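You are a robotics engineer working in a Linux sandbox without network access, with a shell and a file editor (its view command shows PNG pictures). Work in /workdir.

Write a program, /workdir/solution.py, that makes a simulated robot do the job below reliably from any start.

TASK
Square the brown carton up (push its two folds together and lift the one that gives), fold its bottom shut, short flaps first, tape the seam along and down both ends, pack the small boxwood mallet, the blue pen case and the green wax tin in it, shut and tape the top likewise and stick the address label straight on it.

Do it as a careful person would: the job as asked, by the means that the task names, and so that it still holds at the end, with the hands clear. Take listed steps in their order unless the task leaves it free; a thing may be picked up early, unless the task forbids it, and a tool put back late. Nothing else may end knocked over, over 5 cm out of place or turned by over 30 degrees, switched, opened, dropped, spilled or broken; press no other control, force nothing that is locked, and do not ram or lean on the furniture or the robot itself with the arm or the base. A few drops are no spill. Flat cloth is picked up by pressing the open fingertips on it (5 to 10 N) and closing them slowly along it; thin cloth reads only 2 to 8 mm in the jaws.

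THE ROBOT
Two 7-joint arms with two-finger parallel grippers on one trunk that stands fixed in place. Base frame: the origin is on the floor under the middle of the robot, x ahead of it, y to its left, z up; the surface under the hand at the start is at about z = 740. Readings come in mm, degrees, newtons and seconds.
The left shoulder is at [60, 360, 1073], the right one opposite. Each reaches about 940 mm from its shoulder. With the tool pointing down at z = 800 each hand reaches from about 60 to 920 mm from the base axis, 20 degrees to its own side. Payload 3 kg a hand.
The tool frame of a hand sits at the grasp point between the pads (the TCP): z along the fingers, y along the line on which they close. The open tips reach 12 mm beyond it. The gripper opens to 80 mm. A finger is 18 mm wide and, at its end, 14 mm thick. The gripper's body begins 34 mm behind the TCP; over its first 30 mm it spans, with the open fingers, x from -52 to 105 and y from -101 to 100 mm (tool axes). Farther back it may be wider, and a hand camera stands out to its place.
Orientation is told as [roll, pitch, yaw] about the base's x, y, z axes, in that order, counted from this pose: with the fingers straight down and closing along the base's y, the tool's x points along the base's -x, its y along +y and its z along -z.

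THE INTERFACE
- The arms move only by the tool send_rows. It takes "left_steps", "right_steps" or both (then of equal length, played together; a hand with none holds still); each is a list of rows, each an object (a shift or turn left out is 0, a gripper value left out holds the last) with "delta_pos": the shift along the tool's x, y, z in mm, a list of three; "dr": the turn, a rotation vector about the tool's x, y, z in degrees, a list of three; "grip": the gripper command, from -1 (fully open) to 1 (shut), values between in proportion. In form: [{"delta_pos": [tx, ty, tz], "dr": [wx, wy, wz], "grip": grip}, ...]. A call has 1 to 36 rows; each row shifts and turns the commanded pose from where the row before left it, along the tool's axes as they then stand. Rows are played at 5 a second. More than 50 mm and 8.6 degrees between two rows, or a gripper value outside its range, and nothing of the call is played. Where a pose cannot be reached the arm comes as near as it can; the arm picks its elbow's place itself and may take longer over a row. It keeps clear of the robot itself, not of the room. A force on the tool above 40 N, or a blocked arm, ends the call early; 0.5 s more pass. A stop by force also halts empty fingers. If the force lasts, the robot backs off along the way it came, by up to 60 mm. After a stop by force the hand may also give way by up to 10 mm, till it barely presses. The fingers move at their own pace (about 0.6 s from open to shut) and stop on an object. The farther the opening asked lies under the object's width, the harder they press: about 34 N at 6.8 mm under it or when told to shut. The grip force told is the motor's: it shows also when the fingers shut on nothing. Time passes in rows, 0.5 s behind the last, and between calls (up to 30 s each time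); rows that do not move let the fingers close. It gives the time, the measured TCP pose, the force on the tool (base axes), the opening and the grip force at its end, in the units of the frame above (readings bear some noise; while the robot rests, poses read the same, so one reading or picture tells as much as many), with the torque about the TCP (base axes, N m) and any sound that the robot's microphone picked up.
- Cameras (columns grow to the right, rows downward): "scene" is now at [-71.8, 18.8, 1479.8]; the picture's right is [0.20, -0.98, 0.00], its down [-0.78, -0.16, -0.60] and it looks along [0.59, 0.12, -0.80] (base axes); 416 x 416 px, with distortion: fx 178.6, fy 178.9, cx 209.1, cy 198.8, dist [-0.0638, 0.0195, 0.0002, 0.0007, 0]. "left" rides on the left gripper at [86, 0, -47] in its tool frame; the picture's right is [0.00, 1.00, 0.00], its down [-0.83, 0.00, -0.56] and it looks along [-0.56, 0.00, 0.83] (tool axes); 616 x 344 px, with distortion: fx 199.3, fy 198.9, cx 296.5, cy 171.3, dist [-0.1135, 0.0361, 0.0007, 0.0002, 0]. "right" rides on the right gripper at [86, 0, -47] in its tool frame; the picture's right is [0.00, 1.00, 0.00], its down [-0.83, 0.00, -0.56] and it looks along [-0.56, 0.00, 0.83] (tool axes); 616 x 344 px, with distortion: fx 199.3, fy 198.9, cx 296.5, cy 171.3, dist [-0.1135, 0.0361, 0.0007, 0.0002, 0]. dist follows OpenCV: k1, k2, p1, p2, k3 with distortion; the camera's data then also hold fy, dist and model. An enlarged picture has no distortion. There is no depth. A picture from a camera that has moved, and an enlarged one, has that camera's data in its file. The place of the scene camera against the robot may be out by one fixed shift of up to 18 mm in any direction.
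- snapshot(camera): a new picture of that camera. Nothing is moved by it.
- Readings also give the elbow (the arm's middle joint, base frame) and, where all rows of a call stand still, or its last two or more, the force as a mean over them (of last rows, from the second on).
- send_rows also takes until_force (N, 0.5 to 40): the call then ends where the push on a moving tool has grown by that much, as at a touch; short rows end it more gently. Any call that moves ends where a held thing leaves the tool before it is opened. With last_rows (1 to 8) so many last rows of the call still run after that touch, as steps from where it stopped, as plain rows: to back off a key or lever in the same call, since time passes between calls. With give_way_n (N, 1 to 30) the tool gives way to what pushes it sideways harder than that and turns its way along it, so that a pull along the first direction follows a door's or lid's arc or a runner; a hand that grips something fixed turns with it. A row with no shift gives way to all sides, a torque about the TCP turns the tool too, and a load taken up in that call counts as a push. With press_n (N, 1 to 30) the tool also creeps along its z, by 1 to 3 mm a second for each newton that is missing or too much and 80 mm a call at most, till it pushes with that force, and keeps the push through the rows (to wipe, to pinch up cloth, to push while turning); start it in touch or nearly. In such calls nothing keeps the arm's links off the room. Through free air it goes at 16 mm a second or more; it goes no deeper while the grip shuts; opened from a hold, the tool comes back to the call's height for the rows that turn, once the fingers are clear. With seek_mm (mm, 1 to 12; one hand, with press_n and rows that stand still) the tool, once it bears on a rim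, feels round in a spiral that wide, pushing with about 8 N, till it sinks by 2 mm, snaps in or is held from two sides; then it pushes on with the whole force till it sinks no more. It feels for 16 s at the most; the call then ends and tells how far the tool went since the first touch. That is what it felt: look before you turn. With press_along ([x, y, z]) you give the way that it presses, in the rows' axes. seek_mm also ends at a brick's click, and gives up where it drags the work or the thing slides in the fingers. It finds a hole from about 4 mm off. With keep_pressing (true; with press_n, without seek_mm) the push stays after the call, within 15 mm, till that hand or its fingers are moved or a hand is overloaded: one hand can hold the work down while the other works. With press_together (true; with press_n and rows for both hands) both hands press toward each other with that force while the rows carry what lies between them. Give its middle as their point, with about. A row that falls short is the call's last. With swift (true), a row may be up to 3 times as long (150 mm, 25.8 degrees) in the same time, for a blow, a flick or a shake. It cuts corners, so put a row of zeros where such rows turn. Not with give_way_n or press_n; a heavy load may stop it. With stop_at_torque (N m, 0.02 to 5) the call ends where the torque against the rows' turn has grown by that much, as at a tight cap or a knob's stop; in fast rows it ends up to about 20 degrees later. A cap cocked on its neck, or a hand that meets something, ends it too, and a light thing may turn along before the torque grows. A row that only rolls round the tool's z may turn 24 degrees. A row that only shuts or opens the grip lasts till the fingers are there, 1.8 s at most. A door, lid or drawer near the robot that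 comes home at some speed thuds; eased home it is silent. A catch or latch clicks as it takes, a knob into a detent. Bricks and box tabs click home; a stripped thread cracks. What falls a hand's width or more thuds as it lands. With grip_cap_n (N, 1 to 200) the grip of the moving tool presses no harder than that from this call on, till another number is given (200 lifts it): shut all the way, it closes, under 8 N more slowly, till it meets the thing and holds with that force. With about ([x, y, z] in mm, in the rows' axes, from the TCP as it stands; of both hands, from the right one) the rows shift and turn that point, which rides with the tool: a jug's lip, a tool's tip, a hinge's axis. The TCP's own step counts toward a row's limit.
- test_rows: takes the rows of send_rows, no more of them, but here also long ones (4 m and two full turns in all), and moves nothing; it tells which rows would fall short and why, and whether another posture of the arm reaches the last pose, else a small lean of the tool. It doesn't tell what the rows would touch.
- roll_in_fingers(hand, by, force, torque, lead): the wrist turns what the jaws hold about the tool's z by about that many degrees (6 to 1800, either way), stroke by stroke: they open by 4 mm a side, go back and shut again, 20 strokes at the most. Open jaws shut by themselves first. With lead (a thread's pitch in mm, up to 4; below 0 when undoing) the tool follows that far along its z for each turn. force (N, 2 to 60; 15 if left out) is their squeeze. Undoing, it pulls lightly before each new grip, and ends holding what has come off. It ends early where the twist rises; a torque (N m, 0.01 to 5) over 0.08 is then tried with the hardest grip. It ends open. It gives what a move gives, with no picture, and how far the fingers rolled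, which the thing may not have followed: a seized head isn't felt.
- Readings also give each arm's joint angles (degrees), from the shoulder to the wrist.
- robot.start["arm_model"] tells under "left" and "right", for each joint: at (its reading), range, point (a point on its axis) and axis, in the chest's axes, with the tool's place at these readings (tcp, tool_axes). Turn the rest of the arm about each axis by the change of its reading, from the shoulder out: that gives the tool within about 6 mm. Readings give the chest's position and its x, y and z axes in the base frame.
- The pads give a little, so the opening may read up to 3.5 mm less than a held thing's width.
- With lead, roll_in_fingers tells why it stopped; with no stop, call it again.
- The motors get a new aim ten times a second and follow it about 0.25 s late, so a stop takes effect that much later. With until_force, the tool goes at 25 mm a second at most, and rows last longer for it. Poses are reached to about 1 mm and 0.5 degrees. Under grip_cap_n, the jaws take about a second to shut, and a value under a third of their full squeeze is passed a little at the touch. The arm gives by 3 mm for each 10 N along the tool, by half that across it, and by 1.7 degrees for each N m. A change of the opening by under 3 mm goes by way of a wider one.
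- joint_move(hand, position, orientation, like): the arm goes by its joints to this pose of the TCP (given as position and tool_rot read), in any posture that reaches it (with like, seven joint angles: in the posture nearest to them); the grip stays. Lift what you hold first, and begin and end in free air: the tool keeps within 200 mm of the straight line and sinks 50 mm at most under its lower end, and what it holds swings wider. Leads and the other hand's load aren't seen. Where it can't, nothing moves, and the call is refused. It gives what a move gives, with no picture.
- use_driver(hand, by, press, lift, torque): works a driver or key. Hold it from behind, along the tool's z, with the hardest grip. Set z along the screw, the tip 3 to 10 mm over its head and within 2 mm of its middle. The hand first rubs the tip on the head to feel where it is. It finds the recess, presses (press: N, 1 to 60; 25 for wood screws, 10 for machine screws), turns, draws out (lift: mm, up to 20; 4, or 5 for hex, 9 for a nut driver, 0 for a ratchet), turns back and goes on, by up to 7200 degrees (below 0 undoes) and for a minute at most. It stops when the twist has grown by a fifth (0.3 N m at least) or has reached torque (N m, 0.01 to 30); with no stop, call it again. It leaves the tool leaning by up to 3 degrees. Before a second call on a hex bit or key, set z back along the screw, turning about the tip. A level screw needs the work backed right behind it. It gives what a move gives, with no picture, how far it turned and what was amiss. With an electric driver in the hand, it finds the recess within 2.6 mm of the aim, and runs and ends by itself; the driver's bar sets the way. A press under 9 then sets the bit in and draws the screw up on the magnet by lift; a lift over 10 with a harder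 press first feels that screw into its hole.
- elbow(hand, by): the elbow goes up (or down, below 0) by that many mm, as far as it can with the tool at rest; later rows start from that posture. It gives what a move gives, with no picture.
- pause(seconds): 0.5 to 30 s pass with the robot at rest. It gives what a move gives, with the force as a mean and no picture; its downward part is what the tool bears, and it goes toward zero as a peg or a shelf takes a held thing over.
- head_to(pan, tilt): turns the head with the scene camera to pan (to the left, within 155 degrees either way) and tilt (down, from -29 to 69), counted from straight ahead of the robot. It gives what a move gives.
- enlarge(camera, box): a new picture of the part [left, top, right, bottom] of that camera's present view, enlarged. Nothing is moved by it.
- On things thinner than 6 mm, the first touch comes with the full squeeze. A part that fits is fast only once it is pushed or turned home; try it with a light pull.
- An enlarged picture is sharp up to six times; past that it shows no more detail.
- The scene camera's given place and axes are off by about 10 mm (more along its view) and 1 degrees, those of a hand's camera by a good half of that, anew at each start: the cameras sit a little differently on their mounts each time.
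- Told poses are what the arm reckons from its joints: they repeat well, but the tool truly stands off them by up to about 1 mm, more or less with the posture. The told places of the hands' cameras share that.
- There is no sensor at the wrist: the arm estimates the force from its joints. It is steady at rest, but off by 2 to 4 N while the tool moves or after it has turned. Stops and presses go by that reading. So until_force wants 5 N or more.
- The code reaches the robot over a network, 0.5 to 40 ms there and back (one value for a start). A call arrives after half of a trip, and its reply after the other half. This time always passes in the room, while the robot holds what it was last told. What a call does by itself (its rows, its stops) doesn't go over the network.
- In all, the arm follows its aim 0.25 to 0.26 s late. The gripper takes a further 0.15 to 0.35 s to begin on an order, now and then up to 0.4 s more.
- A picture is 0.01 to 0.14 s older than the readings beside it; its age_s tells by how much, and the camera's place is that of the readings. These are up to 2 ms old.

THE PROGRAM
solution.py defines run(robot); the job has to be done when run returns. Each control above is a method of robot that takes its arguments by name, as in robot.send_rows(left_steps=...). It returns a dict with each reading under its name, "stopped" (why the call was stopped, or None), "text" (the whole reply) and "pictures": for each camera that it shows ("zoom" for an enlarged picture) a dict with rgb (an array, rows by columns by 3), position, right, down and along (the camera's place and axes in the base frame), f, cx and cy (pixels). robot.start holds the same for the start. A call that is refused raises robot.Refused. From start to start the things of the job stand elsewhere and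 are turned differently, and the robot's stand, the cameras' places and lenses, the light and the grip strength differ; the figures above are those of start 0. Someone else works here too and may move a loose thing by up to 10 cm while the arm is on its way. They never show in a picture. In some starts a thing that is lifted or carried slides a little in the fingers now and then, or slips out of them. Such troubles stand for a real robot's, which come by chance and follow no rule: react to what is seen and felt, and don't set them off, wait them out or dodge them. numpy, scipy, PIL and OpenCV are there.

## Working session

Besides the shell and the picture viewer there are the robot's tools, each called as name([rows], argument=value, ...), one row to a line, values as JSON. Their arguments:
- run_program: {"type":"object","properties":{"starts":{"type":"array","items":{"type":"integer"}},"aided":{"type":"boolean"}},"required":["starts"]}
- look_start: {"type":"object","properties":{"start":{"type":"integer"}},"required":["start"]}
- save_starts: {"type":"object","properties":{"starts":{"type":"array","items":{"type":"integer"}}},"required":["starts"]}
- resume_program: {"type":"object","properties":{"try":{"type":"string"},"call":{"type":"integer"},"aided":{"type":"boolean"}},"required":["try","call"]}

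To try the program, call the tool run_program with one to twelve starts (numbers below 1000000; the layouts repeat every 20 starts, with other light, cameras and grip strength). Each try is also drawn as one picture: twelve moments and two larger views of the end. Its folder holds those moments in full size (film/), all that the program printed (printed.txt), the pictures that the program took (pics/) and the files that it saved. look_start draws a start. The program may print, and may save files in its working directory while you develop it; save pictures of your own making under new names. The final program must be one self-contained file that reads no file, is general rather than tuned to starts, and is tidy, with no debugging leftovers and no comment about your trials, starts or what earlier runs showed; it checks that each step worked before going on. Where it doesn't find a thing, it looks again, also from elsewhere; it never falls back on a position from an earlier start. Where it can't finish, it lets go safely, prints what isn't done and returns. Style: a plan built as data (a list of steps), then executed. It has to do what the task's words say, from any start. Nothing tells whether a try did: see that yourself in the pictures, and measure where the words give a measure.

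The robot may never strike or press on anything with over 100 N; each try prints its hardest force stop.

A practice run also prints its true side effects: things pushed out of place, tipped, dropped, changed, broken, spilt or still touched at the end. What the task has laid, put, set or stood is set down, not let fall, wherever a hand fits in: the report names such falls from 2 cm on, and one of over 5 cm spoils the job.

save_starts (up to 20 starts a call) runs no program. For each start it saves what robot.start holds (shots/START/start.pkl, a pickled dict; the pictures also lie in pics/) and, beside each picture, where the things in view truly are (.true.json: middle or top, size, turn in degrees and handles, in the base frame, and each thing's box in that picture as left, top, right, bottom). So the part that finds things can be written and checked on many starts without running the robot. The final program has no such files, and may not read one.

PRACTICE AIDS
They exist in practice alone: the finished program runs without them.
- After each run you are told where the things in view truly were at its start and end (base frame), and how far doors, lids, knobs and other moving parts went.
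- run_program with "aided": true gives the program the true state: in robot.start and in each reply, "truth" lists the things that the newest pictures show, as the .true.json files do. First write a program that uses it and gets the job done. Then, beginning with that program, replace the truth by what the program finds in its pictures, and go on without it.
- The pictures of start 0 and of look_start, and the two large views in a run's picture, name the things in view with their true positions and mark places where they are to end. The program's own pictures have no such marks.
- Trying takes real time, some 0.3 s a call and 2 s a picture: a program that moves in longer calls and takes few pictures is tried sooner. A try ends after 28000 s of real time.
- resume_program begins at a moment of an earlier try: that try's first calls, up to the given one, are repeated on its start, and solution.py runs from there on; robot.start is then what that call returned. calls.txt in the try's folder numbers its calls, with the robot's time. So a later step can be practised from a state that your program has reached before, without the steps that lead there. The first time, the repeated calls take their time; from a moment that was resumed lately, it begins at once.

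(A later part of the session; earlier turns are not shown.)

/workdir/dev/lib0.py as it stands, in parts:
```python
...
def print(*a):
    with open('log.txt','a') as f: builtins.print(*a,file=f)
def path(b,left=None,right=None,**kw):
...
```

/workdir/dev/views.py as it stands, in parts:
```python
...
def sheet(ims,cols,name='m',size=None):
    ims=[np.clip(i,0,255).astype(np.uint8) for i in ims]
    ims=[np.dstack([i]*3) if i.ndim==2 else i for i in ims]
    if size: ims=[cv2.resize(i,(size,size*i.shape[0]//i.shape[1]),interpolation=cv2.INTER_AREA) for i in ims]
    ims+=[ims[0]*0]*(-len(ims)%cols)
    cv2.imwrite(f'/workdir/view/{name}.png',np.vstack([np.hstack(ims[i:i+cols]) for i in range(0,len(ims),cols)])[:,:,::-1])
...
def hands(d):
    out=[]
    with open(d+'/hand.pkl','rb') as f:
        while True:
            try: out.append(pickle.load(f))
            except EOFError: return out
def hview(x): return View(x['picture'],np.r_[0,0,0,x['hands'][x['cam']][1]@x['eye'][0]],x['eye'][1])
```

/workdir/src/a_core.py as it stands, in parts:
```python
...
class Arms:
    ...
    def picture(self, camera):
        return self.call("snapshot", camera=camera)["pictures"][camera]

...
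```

```bash
cd /workdir && cat > /tmp/v.py <<'E'
import sys; sys.path.insert(0,'dev')
from views import *
F=sorted(glob.glob('runs/078_start*/far_*.png')); print(F)
sheet([cv2.imread(f)[...,::-1] for f in F],3,size=400)
E
python3 /tmp/v.py; for s in 3 4 6 11 17 19; do echo "== $s"; sed 's/ [a-z][a-z]:-\?[0-9]*//g;s/lF\[[^]]*\] //' runs/078_start$s/log.txt | grep -A1 "catch_tape.*rip" | grep -v '^--' | cut -c1-100; done
```

```text
['runs/078_start11/far_187.png', 'runs/078_start17/far_103.png', 'runs/078_start17/far_187.png', 'runs/078_start19/far_103.png', 'runs/078_start19/far_187.png', 'runs/078_start3/far_187.png', 'runs/078_start4/far_187.png', 'runs/078_start6/far_187.png']
== 3
341 catch_tape t663 r[679,-17,1050] F[3,2,-7] g23 heard: rip
342 run_tape t666 r[675,-17,1091] F[4,1,-6] g23 SLID[-27,19,2] C[547,78,877]y179t90 heard: rip
404 catch_tape t781 r[677,-17,1052] F[5,1,-5] g22 heard: rip
405 run_tape t784 r[675,-16,1093] F[3,1,-8] g22 C[548,77,877]y179t90 heard: rip
== 4
190 catch_tape t370 r[697,-11,1051] F[7,-4,-3] g22 heard: rip
191 run_tape t372 r[694,-10,1093] F[5,-5,-4] g22 heard: rip
253 catch_tape t490 r[700,-9,1050] F[5,-4,-2] g22 heard: rip
254 run_tape t493 r[698,-9,1092] F[4,-4,-4] g22 heard: rip
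315 catch_tape t611 r[700,-8,1049] F[5,-4,-2] g22 heard: rip
316 run_tape t614 r[698,-9,1090] F[4,-4,-2] g22 C[567,84,877]y180t90 heard: rip
377 catch_tape t734 r[700,-7,1052] F[5,-4,-3] g22 heard: rip
378 run_tape t737 r[698,-7,1094] F[4,-5,-4] g22 heard: rip
442 catch_tape t860 r[700,-8,1052] F[4,-5,-4] g22 heard: rip
443 run_tape t863 r[699,-9,1094] F[4,-6,-5] g22 heard: rip
503 catch_tape t983 r[702,-8,1050] F[4,-3,-3] g22 heard: rip
504 run_tape t986 r[700,-9,1091] F[3,-5,-5] g22 heard: rip
== 6
249 catch_tape t487 r[680,1,1051] F[4,6,-3] g22 heard: rip
250 run_tape t490 r[678,1,1092] F[4,3,-4] g22 heard: rip
345 catch_tape t662 r[678,-1,1054] F[5,2,-5] g22 heard: rip
346 run_tape t665 r[676,-2,1095] F[5,2,-4] g22 C[535,72,877]y-173t90 heard: rip
411 catch_tape t790 r[679,-2,1053] F[5,5,-5] g22 heard: rip
412 run_tape t792 r[676,-2,1094] F[5,3,-5] g22 C[536,72,877]y-173t90 heard: rip
474 catch_tape t913 r[681,-2,1051] F[4,4,-5] g22 heard: rip
475 run_tape t916 r[679,-2,1093] F[4,2,-5] g22 
== 11
187 catch_tape t388 r[617,35,1053] F[4,2,-5] g22 heard: rip
188 run_tape t391 r[615,34,1095] F[2,3,-6] g22 heard: rip
== 17
188 catch_tape t380 r[652,-11,1054] F[3,-1,-3] g22 heard: rip
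189 run_tape t383 r[651,-11,1096] F[4,0,-3] g22 heard: rip
410 catch_tape t800 r[648,-2,969] F[1,0,-2] g22 heard: rip
411 run_tape t803 r[647,-2,1010] F[0,-2,-3] g22 heard: rip
== 19
174 catch_tape t358 r[682,-61,1051] F[7,-3,-5] g22 heard: rip
175 run_tape t361 r[680,-62,1092] F[9,-3,-6] g22 C[548,29,877]y-180t90 heard: rip
401 catch_tape t781 r[680,-62,967] F[9,-2,-7] g22 heard: rip
402 run_tape t784 r[679,-62,1009] F[9,-2,-6] g22 heard: snap, rip, rip
462 catch_tape t903 r[681,-63,966] F[10,-3,-6] g22 heard: rip
463 run_tape t906 r[679,-63,1008] F[8,-3,-7] g22 C[545,30,792]y0t90 heard: rip
525 catch_tape t1029 r[679,-63,969] F[8,-3,-4] g22 heard: rip
526 run_tape t1031 r[677,-64,1011] F[11,-3,-6] g22 heard: rip
```

View /workdir/view/m.png

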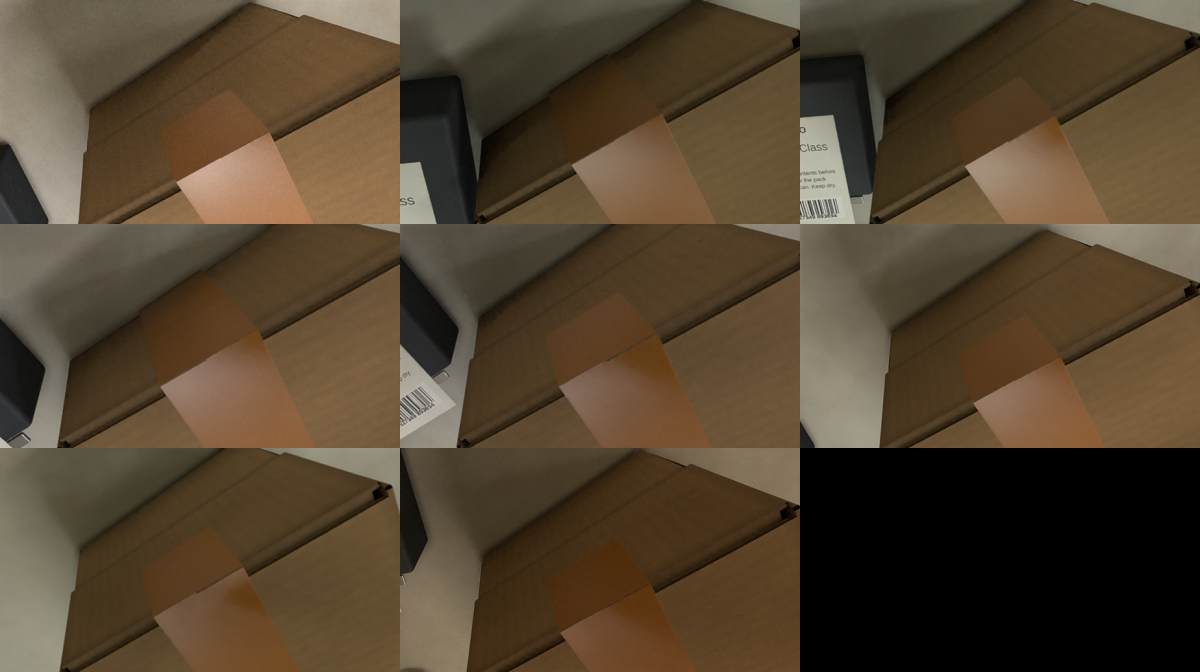

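```bash
cd /workdir && cat src/b1_room.py src/f_room.py src/c2_square.py
```

```text
# ---------------------------------------------------------------- shapes and free room

LEAFLET_LEAN = 27.0
HEAD = vec(-70, 0, 1480)

# A block is (x, y, half length, half width, corner radius, height) in its thing's Place.
SHAPES = {
    "pen case": [(0, 0, 75, 20, 0, 24)],
    "tin": [(0, 0, 28, 28, 28, 24)],
    "mallet": [(-52, 0, 46, 27, 8, 54), (45, 0, 53, 14, 5, 42)],    # x toward the handle
    "feeder": [(26, 0, 59, 60, 0, 76), (0, 0, 57, 38, 0, 76)],      # from the label's middle, x away from its free end
    "gun": [(-88, -17, 66, 11, 0, 46), (35, 10, 53, 53, 53, 60), (70, -40, 84, 23, 0, 60)],
    "leaflet": [(98 + x / 2, 0, 98 - x / 2, 212, 0, 1.97 * (x + 12)) for x in range(0, 130, 12)],   # from its foot
    "table": [(0, 515, 2000, 500, 0, 2000), (1200, 0, 500, 2000, 0, 2000)],   # from its near left corner: the walls
    "flat carton": [(0, 0, 137, 206, 0, 13)],
    "shut carton": [(0, 0, 124, 89, 0, 245)],
    "open carton": [(0, 0, 124, 89, 0, 190), (0, 0, 122, 155, 0, 165)],
}


def lattice(xs, ys, zs, pitch=15):
    axes = [np.linspace(a, b, 2 + int(abs(b - a) / pitch)) for a, b in (xs, ys, zs)]
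    return np.stack(np.meshgrid(*axes), -1).reshape(-1, 3)


HAND = np.vstack([lattice((-20, 20), (-102, 102), (-34, -40)), lattice((-30, 30), (-102, 102), (-60, -95), 25),
                  lattice((-52, -30), (-16, 16), (-44, -82), 25), lattice((75, 110), (-22, 22), (-50, -85), 25),
                  lattice((-45, 45), (-45, 45), (-110, -260), 40)])
FLAT = lattice((-137, 137), (-206, 206), (5, 5), 20)[::2]
STANDING = lattice((-124, 124), (-89, 89), (5, 5), 20)[::2]


def hand_points(pose):
    finger = lattice((-10, 10), (pose.gap / 2, pose.gap / 2 + 15), (12, -34))
    return pose.p + np.vstack([HAND, finger, finger * (1, -1, 1)]) @ pose.R.T


def hands_at(*poses):
    return np.vstack([hand_points(pose) for pose in poses])


def outline(name, place):
    """Points all over a thing, at a low height."""
    points = []
    for x, y, a, b, radius, _ in SHAPES[name]:
        a, b = a - 0.2 * radius, b - 0.2 * radius
        points.append(lattice((x - a, x + a), (y - b, y + b), (5, 5))[::2])
    return place.at(np.vstack(points))


def clearance(points, things):
    """The least distance from the points to the things, a dict of Places; below 0 inside one."""
    least = np.inf
    for name, place in things.items():
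        local = (points - place.p) @ place.R
        for x, y, a, b, radius, height in SHAPES[name]:
            over = np.abs(local[:, :2] - (x, y)) - (a - radius, b - radius)
            beside = np.linalg.norm(np.maximum(over, 0), axis=1) + np.minimum(over.max(axis=1), 0) - radius
            least = min(least, np.maximum(beside, local[:, 2] - height).min())
    return least


def without(things, *names):
    return {name: place for name, place in things.items() if name not in names}


# ---------------------------------------------------------------- choosing where to work

def crowding(points, things):
    """The cost of having the points among the things; items can be moved away, the rest cannot."""
    in_the_way = sum(clearance(points, {name: things[name]}) < 8 for name in ITEMS if name in things)
    return 70 * in_the_way + max(0, 22 - clearance(points, without(things, *ITEMS))) ** 2


def cheapest(options, cost, points, things):
    """The option with the least sum of its own cost and the crowding of its points."""
    best, least = None, np.inf
    for option in sorted(options, key=cost):
        if cost(option) >= least:
            break
        total = cost(option) + crowding(points(option), things)
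        if total < least:
            best, least = option, total
    if best is None or clearance(points(best), without(things, *ITEMS)) < -5:
        raise Failed("there is no room to work in")
    return best


def apart(a, b):
    return np.linalg.norm(a.p - b.p) + 2 * abs(wrap(a.yaw - b.yaw))


def along(way, points):
    return np.vstack([place.at(points) for place in way])


def best_way(points, start, goal, things):
    """Places from start to goal for a thing with those points, by a detour where that keeps it clear."""
    def way(by):
        return [start.toward(by, share) for share in sweep(0, 0.8, 0.2)] + [by.toward(goal, share) for share in sweep(0, 1, 0.2)]

    middle = start.toward(goal, 0.5)
    detours = [Place(middle.x + x, middle.y + y, start.toward(goal, share).yaw)
               for x in range(-60, 61, 20) for y in range(-60, 61, 20) for share in (0, 0.5, 1)]
    return way(cheapest(detours, lambda by: apart(by, middle) / 2, lambda by: along(way(by)[1:], points), things))


Spots = namedtuple("Spots", "flat lying work packing needed")


def choose_spots(arms, things):
    """Where the carton is to be opened, squared and packed, and the points that this work needs free."""
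    start, edge, things = things["flat carton"], things["table"].x, without(things, "flat carton")
    rim, wall = RIM_UPRIGHT, HALF_LENGTH + 2 * ROLLER_RADIUS

    packing = np.vstack([STANDING, lattice((-122, 122), (-175, 175), (88, 88), 20), lattice((-190, 190), (-30, 30), (40, 40), 20),
                         hands_at(on_short_flap(1, rim, 0, 18), holding_gun(wall + 4, rim - TAPE_LEG, 80).with_gap(22),
                                  *(squeezing(hand, 106, 30, False, 25) for hand in HANDS))])
    near_wall = holding_gun(-HALF_LENGTH - 7, rim, 41)
    spots = [Place(x, y, yaw) for x in range(470, 640, 10) for y in range(-140, 110, 10) for yaw in (0, 8) if x > edge + 145]
    work = cheapest([spot for spot in spots if arms.model["right"].span(spot(near_wall)) > 264 + 1.3 * spot.yaw],
                    lambda spot: apart(spot, Place(550, -10)) + 4 * max(0, spot.y - 30), lambda spot: spot.at(packing), things)

    squaring = np.vstack([lattice((-137, 137), (-40, LEFT_FOLD + 15), (5, 5), 20),
                          vec(0, LEFT_FOLD + 10, 0) + lattice((-137, 137), (0, 0), (0, 170)) @ rot(X, OVERBEND - 90),
                          vec(TUBE / 2, 0, 0) + lattice((0, 0), (-40, LEFT_FOLD + 20), (0, 175)) @ rot(Y, -45),
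                          hands_at(*(at_left_fold(angle) for angle in (40, 56, 64, 72)), at_left_fold(94, 8))])
    lying = cheapest([Place(x, y) for x in range(380, 640, 10) for y in range(-280, 20, 10) if x > edge + 120],
                     lambda spot: apart(spot, Place(490, work.y - 95)) / 2, lambda spot: spot.at(squaring), things)

    opening = np.vstack([FLAT, hands_at(*(at_fold(hand, FLAT_ANGLE, 12) for hand in HANDS))])
    spots = [lying.moved(x, y, yaw) for x in range(-120, 121, 20) for y in range(-30, 171, 10) for yaw in range(-20, 21, 10)]
    holds = {hand: at_fold(hand, FLAT_ANGLE) for hand in HANDS}
    flat = cheapest([spot for spot in spots if spot.x > edge + 120 and min(arms.model[hand].span(spot(holds[hand])) for hand in HANDS) > 318],
                    lambda spot: apart(spot, lying) / 2, lambda spot: spot.at(opening), things)

    needed = [work.at(packing), lying.at(squaring), flat.at(opening), along(best_way(FLAT, start, flat, things)[1:], FLAT),
              along(best_way(STANDING, stood_up(lying), work, things), STANDING)]
    choose_spots.parts=needed  # DEV
    return Spots(flat, lying, work, needed[0], np.vstack(needed))


def is_ready(arms, name, things, spots, room=7):
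    """Whether an item is out of the carton's way and can be seen and taken when its turn comes."""
    then = {**without(things, "flat carton", *list(ITEMS)[:list(ITEMS).index(name)]), "open carton": spots.work}
    points = outline(name, things[name])
    sight = np.vstack([points + share * (HEAD - points) for share in (0, 0.1, 0.2)])
    return (min(clearance(sight, without(then, *ITEMS)), clearance(spots.needed, {name: things[name]})) > room
            and best_hold(arms, name, then, room) is not None)


def plan_shift(arms, name, things, spots, room):
    """How to bring an item to the nearest place where it is ready: carry or drag, the hand's pose and that place."""
    item, place, others = ITEMS[name], things[name], without(things, name)
    holds = item.holds + item.more_holds
    touches = [] if name == "mallet" else [Pose(vec(0, 0, 36), tool_axes(Y), 80 if name == "pen case" else 4)]
    moves = [(x, y, turn) for x in range(-260, 261, 20) for y in range(-260, 401, 20)
             for turn in ((0,) if name == "tin" else range(-30, 31, 15))]
    goals = [place.moved(*move) for move in sorted(moves, key=lambda move: np.linalg.norm(move * vec(1, 1.5, 3)))]
    ready = [other for other in ITEMS if other in others and is_ready(arms, other, things, spots)]
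    least = min(room - 12, clearance(outline(name, place), others) - 1)
    for skill, poses, lift in ((carry, holds, 35), (carry_high, holds, 105), (drag, touches, 0)):
        pose = best_pose(arms, [place.moved(yaw=turn)(pose) for pose in poses for turn in item.turns], others, room - 11)
        for goal in goals if pose else ():
            points, way = outline(name, goal), [place.toward(goal, share) for share in sweep(0.2, 1, 0.2)]
            if (points[:, 0].min() > things["table"].x + 25 and clearance(points, others) > 15
                    and all(clearance(np.vstack([outline(name, at), hand_points(at(place.inside(pose)))]) + lift * Z, others) > least
                            for at in way)
                    and is_ready(arms, name, {**things, name: goal}, spots, room)
                    and all(is_ready(arms, other, {**things, name: goal}, spots) for other in ready)
                    and best_pose(arms, [goal(place.inside(pose))], others, room - 11)
                    and arms.model["left"].best_posture(whole_way(arms, place, pose, goal))[0] > 2):
                return skill, pose, goal
    return None


def first_shift(arms, names, things, spots):
    """The item to shift first, and how, on the way to having as many of the named ones ready as can be."""
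    unready, plans = [name for name in names if not is_ready(arms, name, things, spots)], []
    for order in permutations(reversed(unready)):
        then, shifts, stuck = dict(things), [], 0
        for name in order:
            if not is_ready(arms, name, then, spots):
                shift = plan_shift(arms, name, then, spots, 16) or plan_shift(arms, name, then, spots, 9)
                if shift:
                    shifts.append((name, *shift))
                    then[name] = shift[-1]
                stuck += shift is None
        plans.append((stuck, shifts[0] if shifts else None))
        if not stuck:
            break
    return min(plans, key=lambda plan: plan[0])[1]


def plan_return(arms, roll, gun, things, home):
    """The next move on the stray gun's way home, as a skill and its arguments; gun is None if only its roll is made out."""
    def turnable(pose):
        return abs(wrap(heading(-pose.R[:, 0]) - 35)) < 125

    def handy(pose):
        return turnable(pose) and arms.model["right"].span(pose) > 305

    spots = [Place(x, y) for x in range(420, 740, 20) for y in range(-440, -190, 20) if x > things["table"].x + 130]
    needed = rings(Z, roll.p, (70, 70), (70, 140))
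    if gun:
        overturned = gun.look is OVERTURNED_GUN
        grip = TAIL_GRIP if overturned else GUN_GRIP
        grip = grip if turnable(gun(grip)) else Pose(grip.p, rot(Z, 180) @ grip.R)
        hand = hand_points(gun(grip).with_gap(52))
        if handy(gun(grip)) and clearance(hand, things) > 8:
            laying = Pose(grip.p * (1, -1, 1), rot(Z, 180) @ grip.R) if overturned else grip
            goals = [home] + [spot.moved(yaw=yaw) for spot in spots for yaw in range(-90, 91, 15)]
            goal = cheapest([goal for goal in goals if handy(goal(laying))], lambda goal: apart(goal, home),
                            lambda goal: np.vstack([outline("gun", goal), hand_points(goal(laying).with_gap(40))]), things)
            return turn_gun_over if overturned else carry_gun, gun, grip, goal, laying
        spots = [spot for spot in spots if handy(gun(grip).plus(spot.p - roll.p - 15 * X))]
        needed = np.vstack([needed, hand])
    return drag_gun, roll, cheapest(spots, lambda spot: apart(spot, Place(roll.x, -340)) / 3,
                                    lambda spot: needed + spot.p - roll.p, things)


# ---------------------------------------------------------------- squaring the carton up

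# The flat carton's Place: its middle, x away from the bottom flaps. The right fold is the one that gives.
LEFT_FOLD, LONG_WALL, SHORT_WALL, TUBE = 205.0, 240.0, 170.0, 272.0
FLAT_ANGLE, CARRY_ANGLE, SQUARE_ENOUGH, OVERBEND = 2.2, 38.0, 81.0, 135.0


def tube_corners(angle):
    """The corners of the lying carton with its short walls raised by angle."""
    lower = cuboid((-TUBE / 2, TUBE / 2), (LEFT_FOLD + 2, LEFT_FOLD - LONG_WALL - 2), (0,))
    return np.vstack([lower, lower + vec(0, -SHORT_WALL * cos(angle), SHORT_WALL * sin(angle) + CARD)])


def at_left_fold(angle, off=0.0):
    """The left hand backs off as the wall comes up, to keep its body clear of it."""
    up = np.interp(angle, [56, 72], [0, 32])
    back = max(0, *(43 - (height + up) * cos(angle) / sin(angle) for height in (56, 94)))
    beside = np.interp(angle, [12, 30, 45, 60, 85, 94], [6, 9, 10, 14, 11, 10])
    return Pose(vec(0, LEFT_FOLD + beside + back + off, 15.3 + up), tool_axes(Y), 60)


def at_right_fold(angle, off=0.0):
    """The right fingers lift their fold, which then nests between them and the palm to be pushed over.

    They lean away while they slide down, or the step above the pads would catch on the fold.
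    """
    fold = vec(0, LEFT_FOLD - LONG_WALL - SHORT_WALL * cos(angle), 2 + SHORT_WALL * sin(angle))
    tilt = rot(X, -np.interp(angle, [72, 84, 90, 94, 117], [0, -12, -7, 0, 25]))
    normal = rot(X, 90 - angle) @ -Y if angle > 80 else tilt @ -Y
    beside = np.interp(angle, [12, 30], [-3, 2]) + off - min(normal @ tilt @ vec(0, 9, z) for z in (-12, 34))
    palm = min((tilt @ vec(0, y, z))[2] for y, z in ((10, 34), (20, 35), (52, 44)))
    z = np.interp(angle, [8, 20, 84, 91, 97, 108, 115], [41.5, 40.5, 40, 5, 1.5, 0, 1.7]) + (off if angle > 80 else 0) - palm
    y = (beside - normal[2] * z) / normal[1] + np.interp(angle, [97, 135], [0, 10])
    return Pose(fold + vec(0, y, z), tilt @ tool_axes(-Y), 60)


def at_fold(hand, angle, off=0.0):
    return (at_left_fold if hand == "left" else at_right_fold)(angle, off)


def slide_flat(arms, flat, way):
    """Presses the fingertips of both hands on the flat carton and leads it through the Places of way."""
    def on(hand, place, height):
        R = rot(Y, forward) @ tool_axes(SIDE[hand] * Y, 14)
        return place.moved(yaw=-(way[0].yaw + way[-1].yaw) / 2)(Pose(vec(0, SIDE[hand] * 95, 14 + 0.45 * forward + height), R, 30))

    forward = np.interp(min(flat.x, way[-1].x), [360, 480], [18, 0])   # keeps the wrists bent close to the trunk
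    hover(arms, 160, **{hand: on(hand, flat, 0) for hand in HANDS})
    arms.move(*(on(hand, flat, 40) for hand in HANDS))
    flat.confirm()
    heights = {hand: 9 + feel(arms, hand, on(hand, flat, 9), 4) for hand in HANDS}
    arms.move(*([on(hand, place, heights[hand]) for place in way] for hand in HANDS), step=10)
    arms.move(*(on(hand, way[-1], 100) for hand in HANDS))


def squeeze(arms, place):
    """How hard the hands push toward each other across place."""
    return (arms.force("left") - arms.force("right")) @ place.R[:, 1] / 2


def open_flat(arms, flat, angle, lying):
    """Pushes the folds together, lifts the right one from angle and carries the half-open carton to lying."""
    hover(arms, 110 + SHORT_WALL * sin(angle), **{hand: flat(at_fold(hand, angle, 12)) for hand in HANDS})
    both(arms, flat, lambda hand: [at_fold(hand, angle, 12).plus(20 * Z)], step=25)
    flat.confirm()
    both(arms, flat, lambda hand: [at_fold(hand, angle, 12)], step=7, dwell=3)
    free, press = squeeze(arms, flat), 0.0
    angles = sweep(angle + 2.4, max(angle + 4, CARRY_ANGLE), 1.5)
    both(arms, flat, lambda hand: [at_fold(hand, angle), at_fold(hand, angles[0])], step=2, dwell=2)
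    while angle < 6 and press < 15 and squeeze(arms, flat) - free < 24:
        press += 1.5
        both(arms, flat, lambda hand: [at_fold(hand, angles[0], -press)], dwell=2)

    def lifting(hand):
        return [at_fold(hand, a, np.interp(a, [6, 14], [-press, 0])) for a in angles]

    both(arms, flat, lifting, dwell=2)
    if squeeze(arms, flat) - free > 14:
        both(arms, flat, lambda hand: lifting(hand)[::-1] + [at_fold(hand, angle), at_fold(hand, angle, 12)])
        raise Failed("the carton tips up instead of opening")
    arms.move(*([flat.toward(lying, share)(at_fold(hand, angles[-1])) for share in sweep(0, 1, 0.2)] for hand in HANDS), step=8)
    return angles[-1]


def overbend(arms, lying, angle):
    """Raises the walls from angle to well past square, so that they spring back to square."""
    both(arms, lying, lambda hand: [at_fold(hand, a) for a in (*sweep(angle, 82, 3), *sweep(84, 94, 0.7))], dwell=2)
    arms.go("left", [lying(at_left_fold(94, off)).plus(up * Z) for off, up in ((6, 0), (10, 60), (60, 160), (160, 220))])
    arms.go("right", [lying(at_right_fold(a)) for a in sweep(96, OVERBEND, 1.5)], dwell=2)
    arms.wait(22)
    arms.go("right", [lying(at_right_fold(a, np.interp(a, [100, 135], [7, 0]))) for a in sweep(133, 94, 3)])
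    arms.go("right", [lying(at_right_fold(94, 7).plus(vec(0, y, z))) for y, z in ((-20, 5), (-40, 10), (-50, 80))], step=15)


def stood_up(lying):
    return lying.moved(21, LEFT_FOLD - LONG_WALL / 2, 90)


def stand_up(arms, lying, angle, way):
    """Hooks the upper bottom flap, tips the carton on its far end and carries it through the Places of way."""
    height = SHORT_WALL * sin(angle) + 2

    def at(tip, under=0.0, gap=None):
        R = rot(Y, max(tip, 45) - 90) @ tool_axes(-Y)
        flap = vec(TUBE / 2, LEFT_FOLD - LONG_WALL / 2 - SHORT_WALL * cos(angle), 0) + rot(Y, tip) @ vec(10 - TUBE, 0, height)
        drawn_back = vec(np.interp(tip, [45, 90], [0, -202]), 0, np.interp(tip, [45, 55], [0, 10]))
        return lying(Pose(flap + drawn_back - under * R[:, 1], R, gap))

    before = at(0, 40, 80).plus(vec(-30, 0, -15))
    hover(arms, 260, right=before.plus(-20 * X))
    arms.go("right", before.plus(vec(-20, 0, 20)))
    lying.confirm()
    arms.go("right", [before, before.plus(25 * X)], step=12)
    arms.go("right", [at(a, np.interp(a, [10, 45], [40, 6]), np.interp(a, [10, 45], [80, 12])) for a in sweep(0, 45, 3)])
    arms.go("right", at(45, 0, 0), dwell=3)
    arms.go("right", [at(a) for a in sweep(48, 90, 3)])
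    arms.go("right", [box(Pose(vec(0, -SHORT_WALL / 2, TUBE), tool_axes(-X))) for box in way], step=12, turn=5)
    arms.shift("right", -7 * Z, step=3)
    arms.grip("right", 30)
    arms.shift("right", 60 * Z)
```

```bash
cd /workdir && cat src/d_pack.py; grep -n -A32 "^class Sighting" src/b2_see.py; cat dev/gunlib.py dev/resume
```

```text
# ---------------------------------------------------------------- packing

def on_mallet(x, axis_height, roll, lean, gap):
    R = rot(X, roll) @ tool_axes(X, lean)
    return Pose(vec(x, 0, axis_height) - 3.5 * R[:, 2], R, gap)


# holds: poses of the hand in the item's Place to pack it with; more_holds: others that will do to shift it;
# turns: turns of that Place that leave the item alike; laid: the hand in the carton's Place as it lets go. The hand
# fits in only along the carton, so the pen case goes in crosswise with the tin on it, and the mallet beside them.
Item = namedtuple("Item", "widths holds more_holds turns laid")
ITEMS = {
    "pen case": Item((40, 24), [Pose(vec(0, 0, 20), tool_axes(X, -23), 66)],
                     [Pose(vec(x, 0, 20), tool_axes(X, lean), 66) for x in (0, -25, 25) for lean in (-12, 0)], (0, 180),
                     Pose(vec(14, 8, 38), tool_axes(Y, -23))),
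    "tin": Item((55,), [Pose(vec(0, 0, 20), tool_axes(X, -5), 80)], [Pose(vec(0, 0, 20), tool_axes(X, -20), 80)],
                range(0, 360, 20), Pose(vec(14, -14, 53), tool_axes(Y, -9))),
    "mallet": Item((51, 23), [on_mallet(-34, 26.5, roll, 0, 70) for roll in (0, 16, -16)],
                   [on_mallet(20, 25, roll, 6, 44) for roll in (0, 22)] + [on_mallet(-34, 27, 12, -12, 70)], (0,),
                   Pose(vec(-42, 44, 53), rot(X, 24) @ tool_axes(X, -3))),
}


def feel(arms, hand, pose, push, above=4.0, below=10.0):
    """Lowers the hand toward pose step by step till it pushes; returns how far over pose that was."""
    arms.go(hand, pose.plus(above * Z), step=10, dwell=3)
    free = arms.force(hand)[2]
    for height in np.arange(above - 1.5, -below, -1.5):
        arms.go(hand, pose.plus(height * Z), dwell=2)
        if arms.force(hand)[2] - free > push:
            return height
    raise Failed("the fingers meet nothing")


@cache
def margin_on_way_in(arms, point, axes):
    pose = Pose(vec(*point), np.reshape(axes, (3, 3)))
    return arms.model["left"].best_posture(way_in(arms, pose)[1:] + [pose], TWISTS[:3])[0]


def best_pose(arms, poses, things, room):
    """Of the left hand's poses within reach, the one with most room on the way in; None if there is none."""
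    rated = [(min(clearance(hands_at(*(pose.plus(-back * pose.R[:, 2]) for back in (0, 50, 100))), things), 30), pose)
             for pose in poses]
    rated = [(free, margin_on_way_in(arms, tuple(pose.p), tuple(pose.R.flat)), pose) for free, pose in rated if free >= room]
    rated = [(free + min(margin, 40) / 4, pose) for free, margin, pose in rated if margin > 3]
    return max(rated, key=lambda entry: entry[0])[1] if rated else None


def best_hold(arms, name, things, room):
    item = ITEMS[name]
    return best_pose(arms, [things[name].moved(yaw=turn)(hold) for hold in item.holds for turn in item.turns], without(things, name), room)


def way_in(arms, hold):
    """Poses along the fingers' line toward hold. The first is far enough from the wall for the hand to turn."""
    top, *rest = (hold.plus(-back * hold.R[:, 2]) for back in (230, 130, 90, 55))
    return [arms.model["left"].within_reach(pose) for pose in (top.plus(min(0, 375 - top.p[1]) * Y), *rest)]


def whole_way(arms, place, pose, goal):
    """In to pose, along with the item from place to goal, and out again."""
    over = [place.toward(goal, share)(place.inside(pose)) for share in (0, 0.5, 1)]
    return way_in(arms, pose) + over + way_in(arms, over[-1])[:0:-1]


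def come_to(arms, place, pose, goal):
    hover(arms, 260, left=way_in(arms, pose)[0])
    arms.set_elbow("left", whole_way(arms, place, pose, goal))
    arms.go("left", way_in(arms, pose))
    place.confirm()


def take(arms, name, place, hold, goal):
    come_to(arms, place, hold, goal)
    arms.go("left", hold, step=10)
    arms.grasp("left", *ITEMS[name].widths)
    arms.go("left", way_in(arms, hold.with_gap(0))[-1], step=8)


def set_down(arms, hold):
    held = hold.with_gap(0)
    arms.go("left", [way_in(arms, held)[-1], held.plus(10 * Z)], step=15)
    arms.try_move(held, step=4, until_force=10)
    arms.grip("left", hold.gap)
    arms.go("left", way_in(arms, hold)[::-1])


def carry(arms, name, place, hold, goal):
    take(arms, name, place, hold, goal)
    set_down(arms, goal(place.inside(hold)))


def carry_high(arms, name, place, hold, goal):
    take(arms, name, place, hold, goal)
    arms.go("left", [way_in(arms, pose.with_gap(0))[1] for pose in (hold, goal(place.inside(hold)))], step=20)
    set_down(arms, goal(place.inside(hold)))


def drag(arms, name, place, touch, goal):
    """Presses the fingertips on an item at touch and slides it to goal."""
    come_to(arms, place, touch, goal)
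    feel(arms, "left", touch, 9)
    pressed = place.inside(arms.aim["left"])
    arms.go("left", [place.toward(goal, share)(pressed) for share in sweep(0, 1, 0.1)], step=8, turn=3)
    arms.go("left", way_in(arms, arms.aim["left"])[::-1])


def lay_in(arms, name, box):
    item = ITEMS[name]
    laid = box(item.laid)
    hover(arms, 240, left=laid)
    arms.set_elbow("left", [laid.plus(100 * Z), laid], (45, 35, 55))
    box.confirm()
    arms.go("left", laid.plus(90 * Z), step=20)
    arms.go("left", laid.plus(40 * Z), step=10)
    arms.go("left", laid.plus(20 * Z), step=5)
    arms.try_move(laid, step=3, until_force=7)
    arms.check_hold("left", *item.widths)
    arms.grip("left", arms.gap("left") + 13)
    arms.shift("left", 30 * Z, step=10)
    arms.shift("left", 200 * Z)
    peek(arms, "left", "laid " + name)  # DEV


def put_back(arms, hold):
    way = way_in(arms, hold.with_gap(0))
    hover(arms, 240, left=way[0])
    arms.go("left", way)
    set_down(arms, hold)
269:class Sighting(Place):
270-    """Where a thing was seen. Just before it is touched, confirm looks whether it is still there."""
271-
272-    def __init__(self, place, look, eye):
273-        super().__init__(place.x, place.y, place.yaw)
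274-        self.look, self.eye = look, eye
275-
276-    def confirm(self):
277-        if self.eye:
278-            place, share = self.eye.look(self.at(np.vstack(self.look.parts))).find(self.look, self)
279-            log('  confirm', self.look.colour, diff(place, self), '%.2f' % share)  # DEV
280-            if share > 0.3 and np.linalg.norm(place.p - self.p) > 14:
281-                raise Failed("it is no longer where it was seen")
282-
283-
284-def table_corner(view):
285-    """The table's near left corner, from the steepest rises of light across its two edges."""
286-    def edge(ways, across, spread):
287-        light = np.exp(2 * sample(view.light, view.pixels(ways[:, None, None] * across + spread + TABLE * Z)))
288-        return ways[np.argmax(ndimage.gaussian_filter1d(np.percentile(light, 75, axis=1), 2, order=1))]
289-
290-    front = edge(np.arange(150, 520, 3), X, np.outer(np.arange(-450, 450, 10), Y))
291-    return Place(front, edge(np.arange(720, 440, -3), Y, np.outer(front + np.arange(250, 550, 10), X)))
292-
293-
294-def survey(view, names, known):
295-    """The Places of those of the named things that the view shows apart from the known things."""
296-    found = {}
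297-    for name in names:
298-        look = LOOKS[name]
299-        fits = [(place, share) for place, share in (view.fit(look, guess) for guess in view.candidates(look)[:4])
300-                if share > 0.6 and clearance(place.at([look.middle]), {**known, **found}) > 10]
301-        if fits:
def gunstate(arms,box,rim):
    now=arms.pose('right'); axes=now.R@GUN_GRIP.R.T
    q=(now.p+axes@(ROLLER-GUN_GRIP.p)-box.p)@box.R
    g=T(arms).get('blue tape gun'); c=T(arms).get('brown carton')
    loc=lambda p:((vec(*p)-now.p)@axes+GUN_GRIP.p).round(0).astype(int)
    return f"x{q[0]-135.75:.1f} z{q[2]-rim:.1f} T{arms.now['right_wrist_torque'][1]:.2f} F{arms.force('right')[::2]} gap{arms.gap('right')} c{loc(g['centre'])} h{loc(g['handles'][0])} {arms.now["text"].split("heard:")[1].splitlines()[0] if "heard:" in arms.now["text"] else ""}"
def tape_test(robot,cap=None,rim=RIM_UPSIDE_DOWN,dx=0):
    arms=Arms(robot); box=true_box(arms); g=true_things(arms)['gun']; eye=HandEye(arms,'right')
    if cap: arms.go('right',arms.aim['right'].with_gap(80),grip_cap_n=cap)
    send=Arms._send
    def s(self,rows,o):
        r=send(self,rows,o)
        if 'right' in rows[0] and 'right' in self.holding:
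            try: print(gunstate(self,box,rim))
            except Exception: pass
        return r
    Arms._send=s
    try: tape_seam(arms,Sighting(box.moved(dx),None,None),rim,Sighting(g,None,None),g,eye)
    finally:
        p=cam_pose(box.at((124,0,rim-30)),(-1,0.8,-1.3),230,(0,0,-1)).with_gap(80)
        p=box(Pose(vec(175,-60,rim+10),tool_axes(unit((1,-.3,0)),0),80))
        park(arms,['left']); hover(arms,rim+90,right=p); arms.go('right',p,dwell=2); arms.picture('right'); park(arms); szoom(arms,box.at((0,0,rim-40)))
#!/usr/bin/env python3
"""dev/resume TRY 'part of step title' ['part of last title'] [extra file]: builds solution.py that goes on from that step; prints the call number"""
import sys,pickle,subprocess,numpy as np
np.set_printoptions(threshold=10**9,legacy='1.25')
d='/workdir/runs/'+sys.argv[1]; S=[]
with open(d+'/state.pkl','rb') as f:
    while True:
        try: S.append(pickle.load(f))
        except EOFError: break
s=[x for x in S if sys.argv[2] in x['title']][0]
import base64,zlib
code=f'''
import base64,zlib
_S=pickle.loads(zlib.decompress(base64.b64decode({base64.b64encode(zlib.compress(pickle.dumps(s)))!r})))
_ji=Job.__init__
def _live(v):
    if isinstance(v,tuple) and v and v[0]=='P': return Place(*v[1:])
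    if isinstance(v,tuple) and v and v[0]=='S': return Spots(*map(_live,v[1:]))
    if isinstance(v,dict): return {{k:_live(x) for k,x in v.items()}}
    return v
def ji(self,robot):
    _ji(self,robot); self.arms.n=_S['n']; vars(self).update(_live(_S['state']))
    arms=self.arms; self.table=Table.__new__(Table); self=self.table; self.arms=arms; vars(self).update(_live(_S['table']))
    self.eye=Eye(self.arms); self.eye.error,self.eye.table_colour=_S['error'],_S['colour']; self.eyes={{'scene':self.eye}}
    for h in HANDS:
        e=self.eyes[h]=HandEye.__new__(HandEye); e.arms,e.hand=self.arms,h; e.shift,e.table_colour=EYES[h]=_S['eyes'][h]
Job.__init__=lambda s,r:(ji(s,r),_S['title'][:4]=='FAIL' and s.let_go())[0]
_t=[p[0] for p in PLAN]
PLAN[:]=PLAN[_t.index(_S['title'].replace('FAIL ','')):[i for i,t in enumerate(_t) if {(sys.argv[3] if len(sys.argv)>3 else '')!r} in t][-1]+1]
'''
open('/tmp/resume.py','w').write(code)
subprocess.run(['/workdir/dev/mk','/tmp/resume.py',*sys.argv[4:]])
print('call',s['n'])
```

```bash
cd /workdir && cat > /tmp/v.py <<'E'
import sys; sys.path.insert(0,'dev')
from views import *
ims=[]
for s,k in ((12,0),(15,0),(3,2),(6,1)):
    H=[h for h in hands(f'runs/078_start{s}') if h['cam']=='right' and 20<h['hands']['right'][2]<25]
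    for h in H[2*k:2*k+2]:
        v=hview(h); hue=v.hue; m=np.clip((hue[...,1]-hue[...,0])/0.2-1.2,0,1)
        g=h['truth'].get('blue tape gun'); p,R,_=h['hands']['right']
        print(s,h['n'],(g['centre']-p)@R,(g['handles'][0]-p)@R)
        ims+=[v.picture['rgb'][:,200:400],m[:,200:400]*255]
sheet(ims,8,size=170)
E
python3 /tmp/v.py; dev/why 078 15 8 2>&1 | tail -30 | cut -c1-150
```

```text
12 189 [-29.72  16.73   4.95] [63.41 -0.1   5.11]
12 193 [-29.55  17.99   4.8 ] [63.97 -0.19  4.34]
15 257 [-27.67  16.66   5.75] [65.89  0.16  6.13]
15 261 [-27.95  17.56   5.54] [65.43  0.5   5.83]
3 266 [-26.99  17.6    4.2 ] [66.39  0.59  2.09]
3 267 [-26.99  17.6    4.2 ] [66.39  0.59  2.09]
6 247 [-27.79  17.36   4.47] [65.62 -0.2   3.3 ]
6 305 [-26.83  17.3    5.68] [66.32  1.11  4.94]
352 send_ l[423,50,943][0,-25,-1] q[35,-4,5,150,-47,21,81] e[104,321,1394] r[389,-405,1038][0,0,-9] q[6,-38,-13,158,-9,60,9] e[-69,-392,1371]
353 send_ l[423,50,943][0,-25,-1] q[35,-4,5,150,-47,20,81] e[104,321,1394] r[388,-406,828][0,0,-9] q[10,-1,-18,168,-2,14,2] e[136,-373,1390]
355 send_ l[423,50,943][0,-25,-1] q[35,-4,5,150,-47,21,81] e[104,321,1394] r[388,-407,772][0,0,-9] q[1,14,-4,165,20,2,-14] e[214,-362,1361]
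356 send_ l[422,50,943][0,-25,-2] q[35,-4,5,150,-47,21,81] e[104,321,1394] r[403,-408,772][0,0,-9] q[2,15,-6,162,19,4,-13] e[219,-361,1358]
357 send_ l[422,50,943][0,-25,-2] q[35,-4,5,150,-47,20,81] e[104,321,1394] r[407,-410,772][0,1,-9] q[3,15,-6,161,19,5,-13] e[221,-361,1357]
358 send_ l[422,50,943][0,-25,-2] q[35,-4,5,150,-47,21,81] e[104,321,1394] r[408,-410,772][0,1,-9] q[3,15,-6,161,18,5,-13] e[221,-361,1357]
360 send_ l[422,50,943][0,-25,-2] q[35,-4,5,150,-47,20,81] e[104,321,1394] r[408,-410,792][0,0,-9] q[7,10,-11,163,15,8,-10] e[197,-359,1370]
361 send_ l[423,50,946][0,-25,-2] q[35,-5,5,150,-47,21,81] e[102,322,1395] r[423,-391,950][3,4,-12] q[13,-20,-20,158,-4,44,10] e[32,-396,1396]
```

View /workdir/view/m.png

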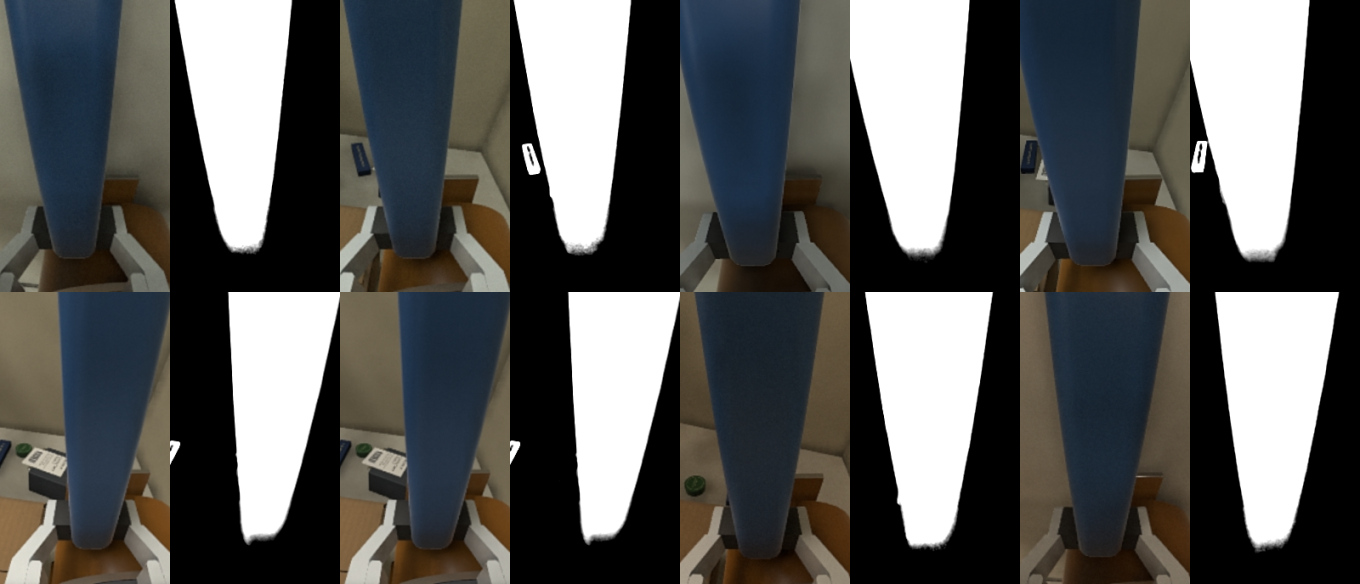

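```bash
cd /workdir && sed 's/ [a-z][a-z]:-\?[0-9]*//g' runs/078_start15/log.txt | tail -22 | cut -c1-190; cat runs/078_start15/printed.txt | tail -5 | cut -c1-200; tail -3 runs/078_start15/calls.txt | cut -c1-200
```

```text
341 hover t638 l[418,350,1122] F[4,-6,2] g80 r[422,-350,1118] F[0,0,0] g80 
342 hover t639 l[418,350,1122] F[4,-5,2] g80 r[421,-350,1118] F[-1,-1,-1] g80 
  roll [449,-378,795] 0.0817
  stray (432,-395,-9) 0.95 False (506,-386,170) 0.54 False (346,-402,162) 0.16 False (256,-388,-32) 0.09 False (428,-429,-9) 0.59 True (256,-367,171) 0.56 True (378,-406,-162) 0.17 True (541
  states 0.37 0.29 0.34 0.80 0.87 (90, 90) 0.00
  seen box (495,49,-1) 0.87 moved [-0.3,-0.1,-0.1] err [0.1,0.0,-0.3]
  tape [[0.43, 0.44, 0.5, 0.44, 0.44], [-0.02, -0.01, 0.04, -0.02, 0.0]]
  seen gun (432,-395,-9) 0.95 moved [0.0,0.2,0.0] err [-0.9,-0.8,-0.1]
348 hover t643 l[422,52,1037] F[4,-4,2] g80 
349 swing t645 l[422,51,1037] F[4,-5,1] g80 q[41,-17,2,148,-30,33,65] 
  confirm taped card [-0.1,0.5,-0.1] 0.45
351 press_flaps t649 l[423,50,943] F[5,-1,17] g61 C[496,135,876]y179t90 
352 hover t651 lF[5,0,17] r[389,-405,1038] F[0,1,1] g52 
353 take_gun t652 lF[6,-2,15] r[388,-406,828] F[0,0,0] g52 C[496,136,876]y179t90 
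  confirm blue [-3.3,1.7,0.1] 0.62
355 take_gun t656 lF[7,-2,15] r[388,-407,772] F[1,-1,1] g26 
356 take_gun t657 lF[7,-1,15] r[403,-408,772] F[-1,0,0] g26 
357 take_gun t660 lF[8,-2,15] r[407,-410,772] F[-1,0,0] g22 IN[-28,17,3] 
358 grasp t660 lF[9,-2,14] r[408,-410,772] F[-2,-1,4] g22 
360 tape_seam t662 lF[6,-2,16] r[408,-410,792] F[0,-1,-4] g22 
361 tape_seam t664 lF[7,-2,8] r[423,-391,950] F[1,0,0] g0 C[497,136,877]y179t90 heard: thud / stopped in row 11 (right hand): the held thing left the tool; the commanded pose is now the meas
FAIL tape the bottom Failed('stopped in row 11 (right hand): the held thing left the tool; the commanded pose is now the measured one') ['tape:1798', 'tape_seam:985']
Trouble in 'square the carton up': stopped in row 11 (right hand): the force on the tool passed its limit at 40 N (the readings are from after the stop); the commanded pose is now the measured one
Trouble in 'square the carton up': stopped in row 4 (left hand): the force on the tool passed its limit at 40 N (the readings are from after the stop); the commanded pose is now the measured one
Trouble in 'tape the bottom': the gun has slid in the fingers
Trouble in 'tape the bottom': the gun has slid in the fingers
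Trouble in 'tape the bottom': the gun has slid in the fingers
359 660.2 s snapshot
360 661.6 s send_rows
361 664.3 s send_rows
```

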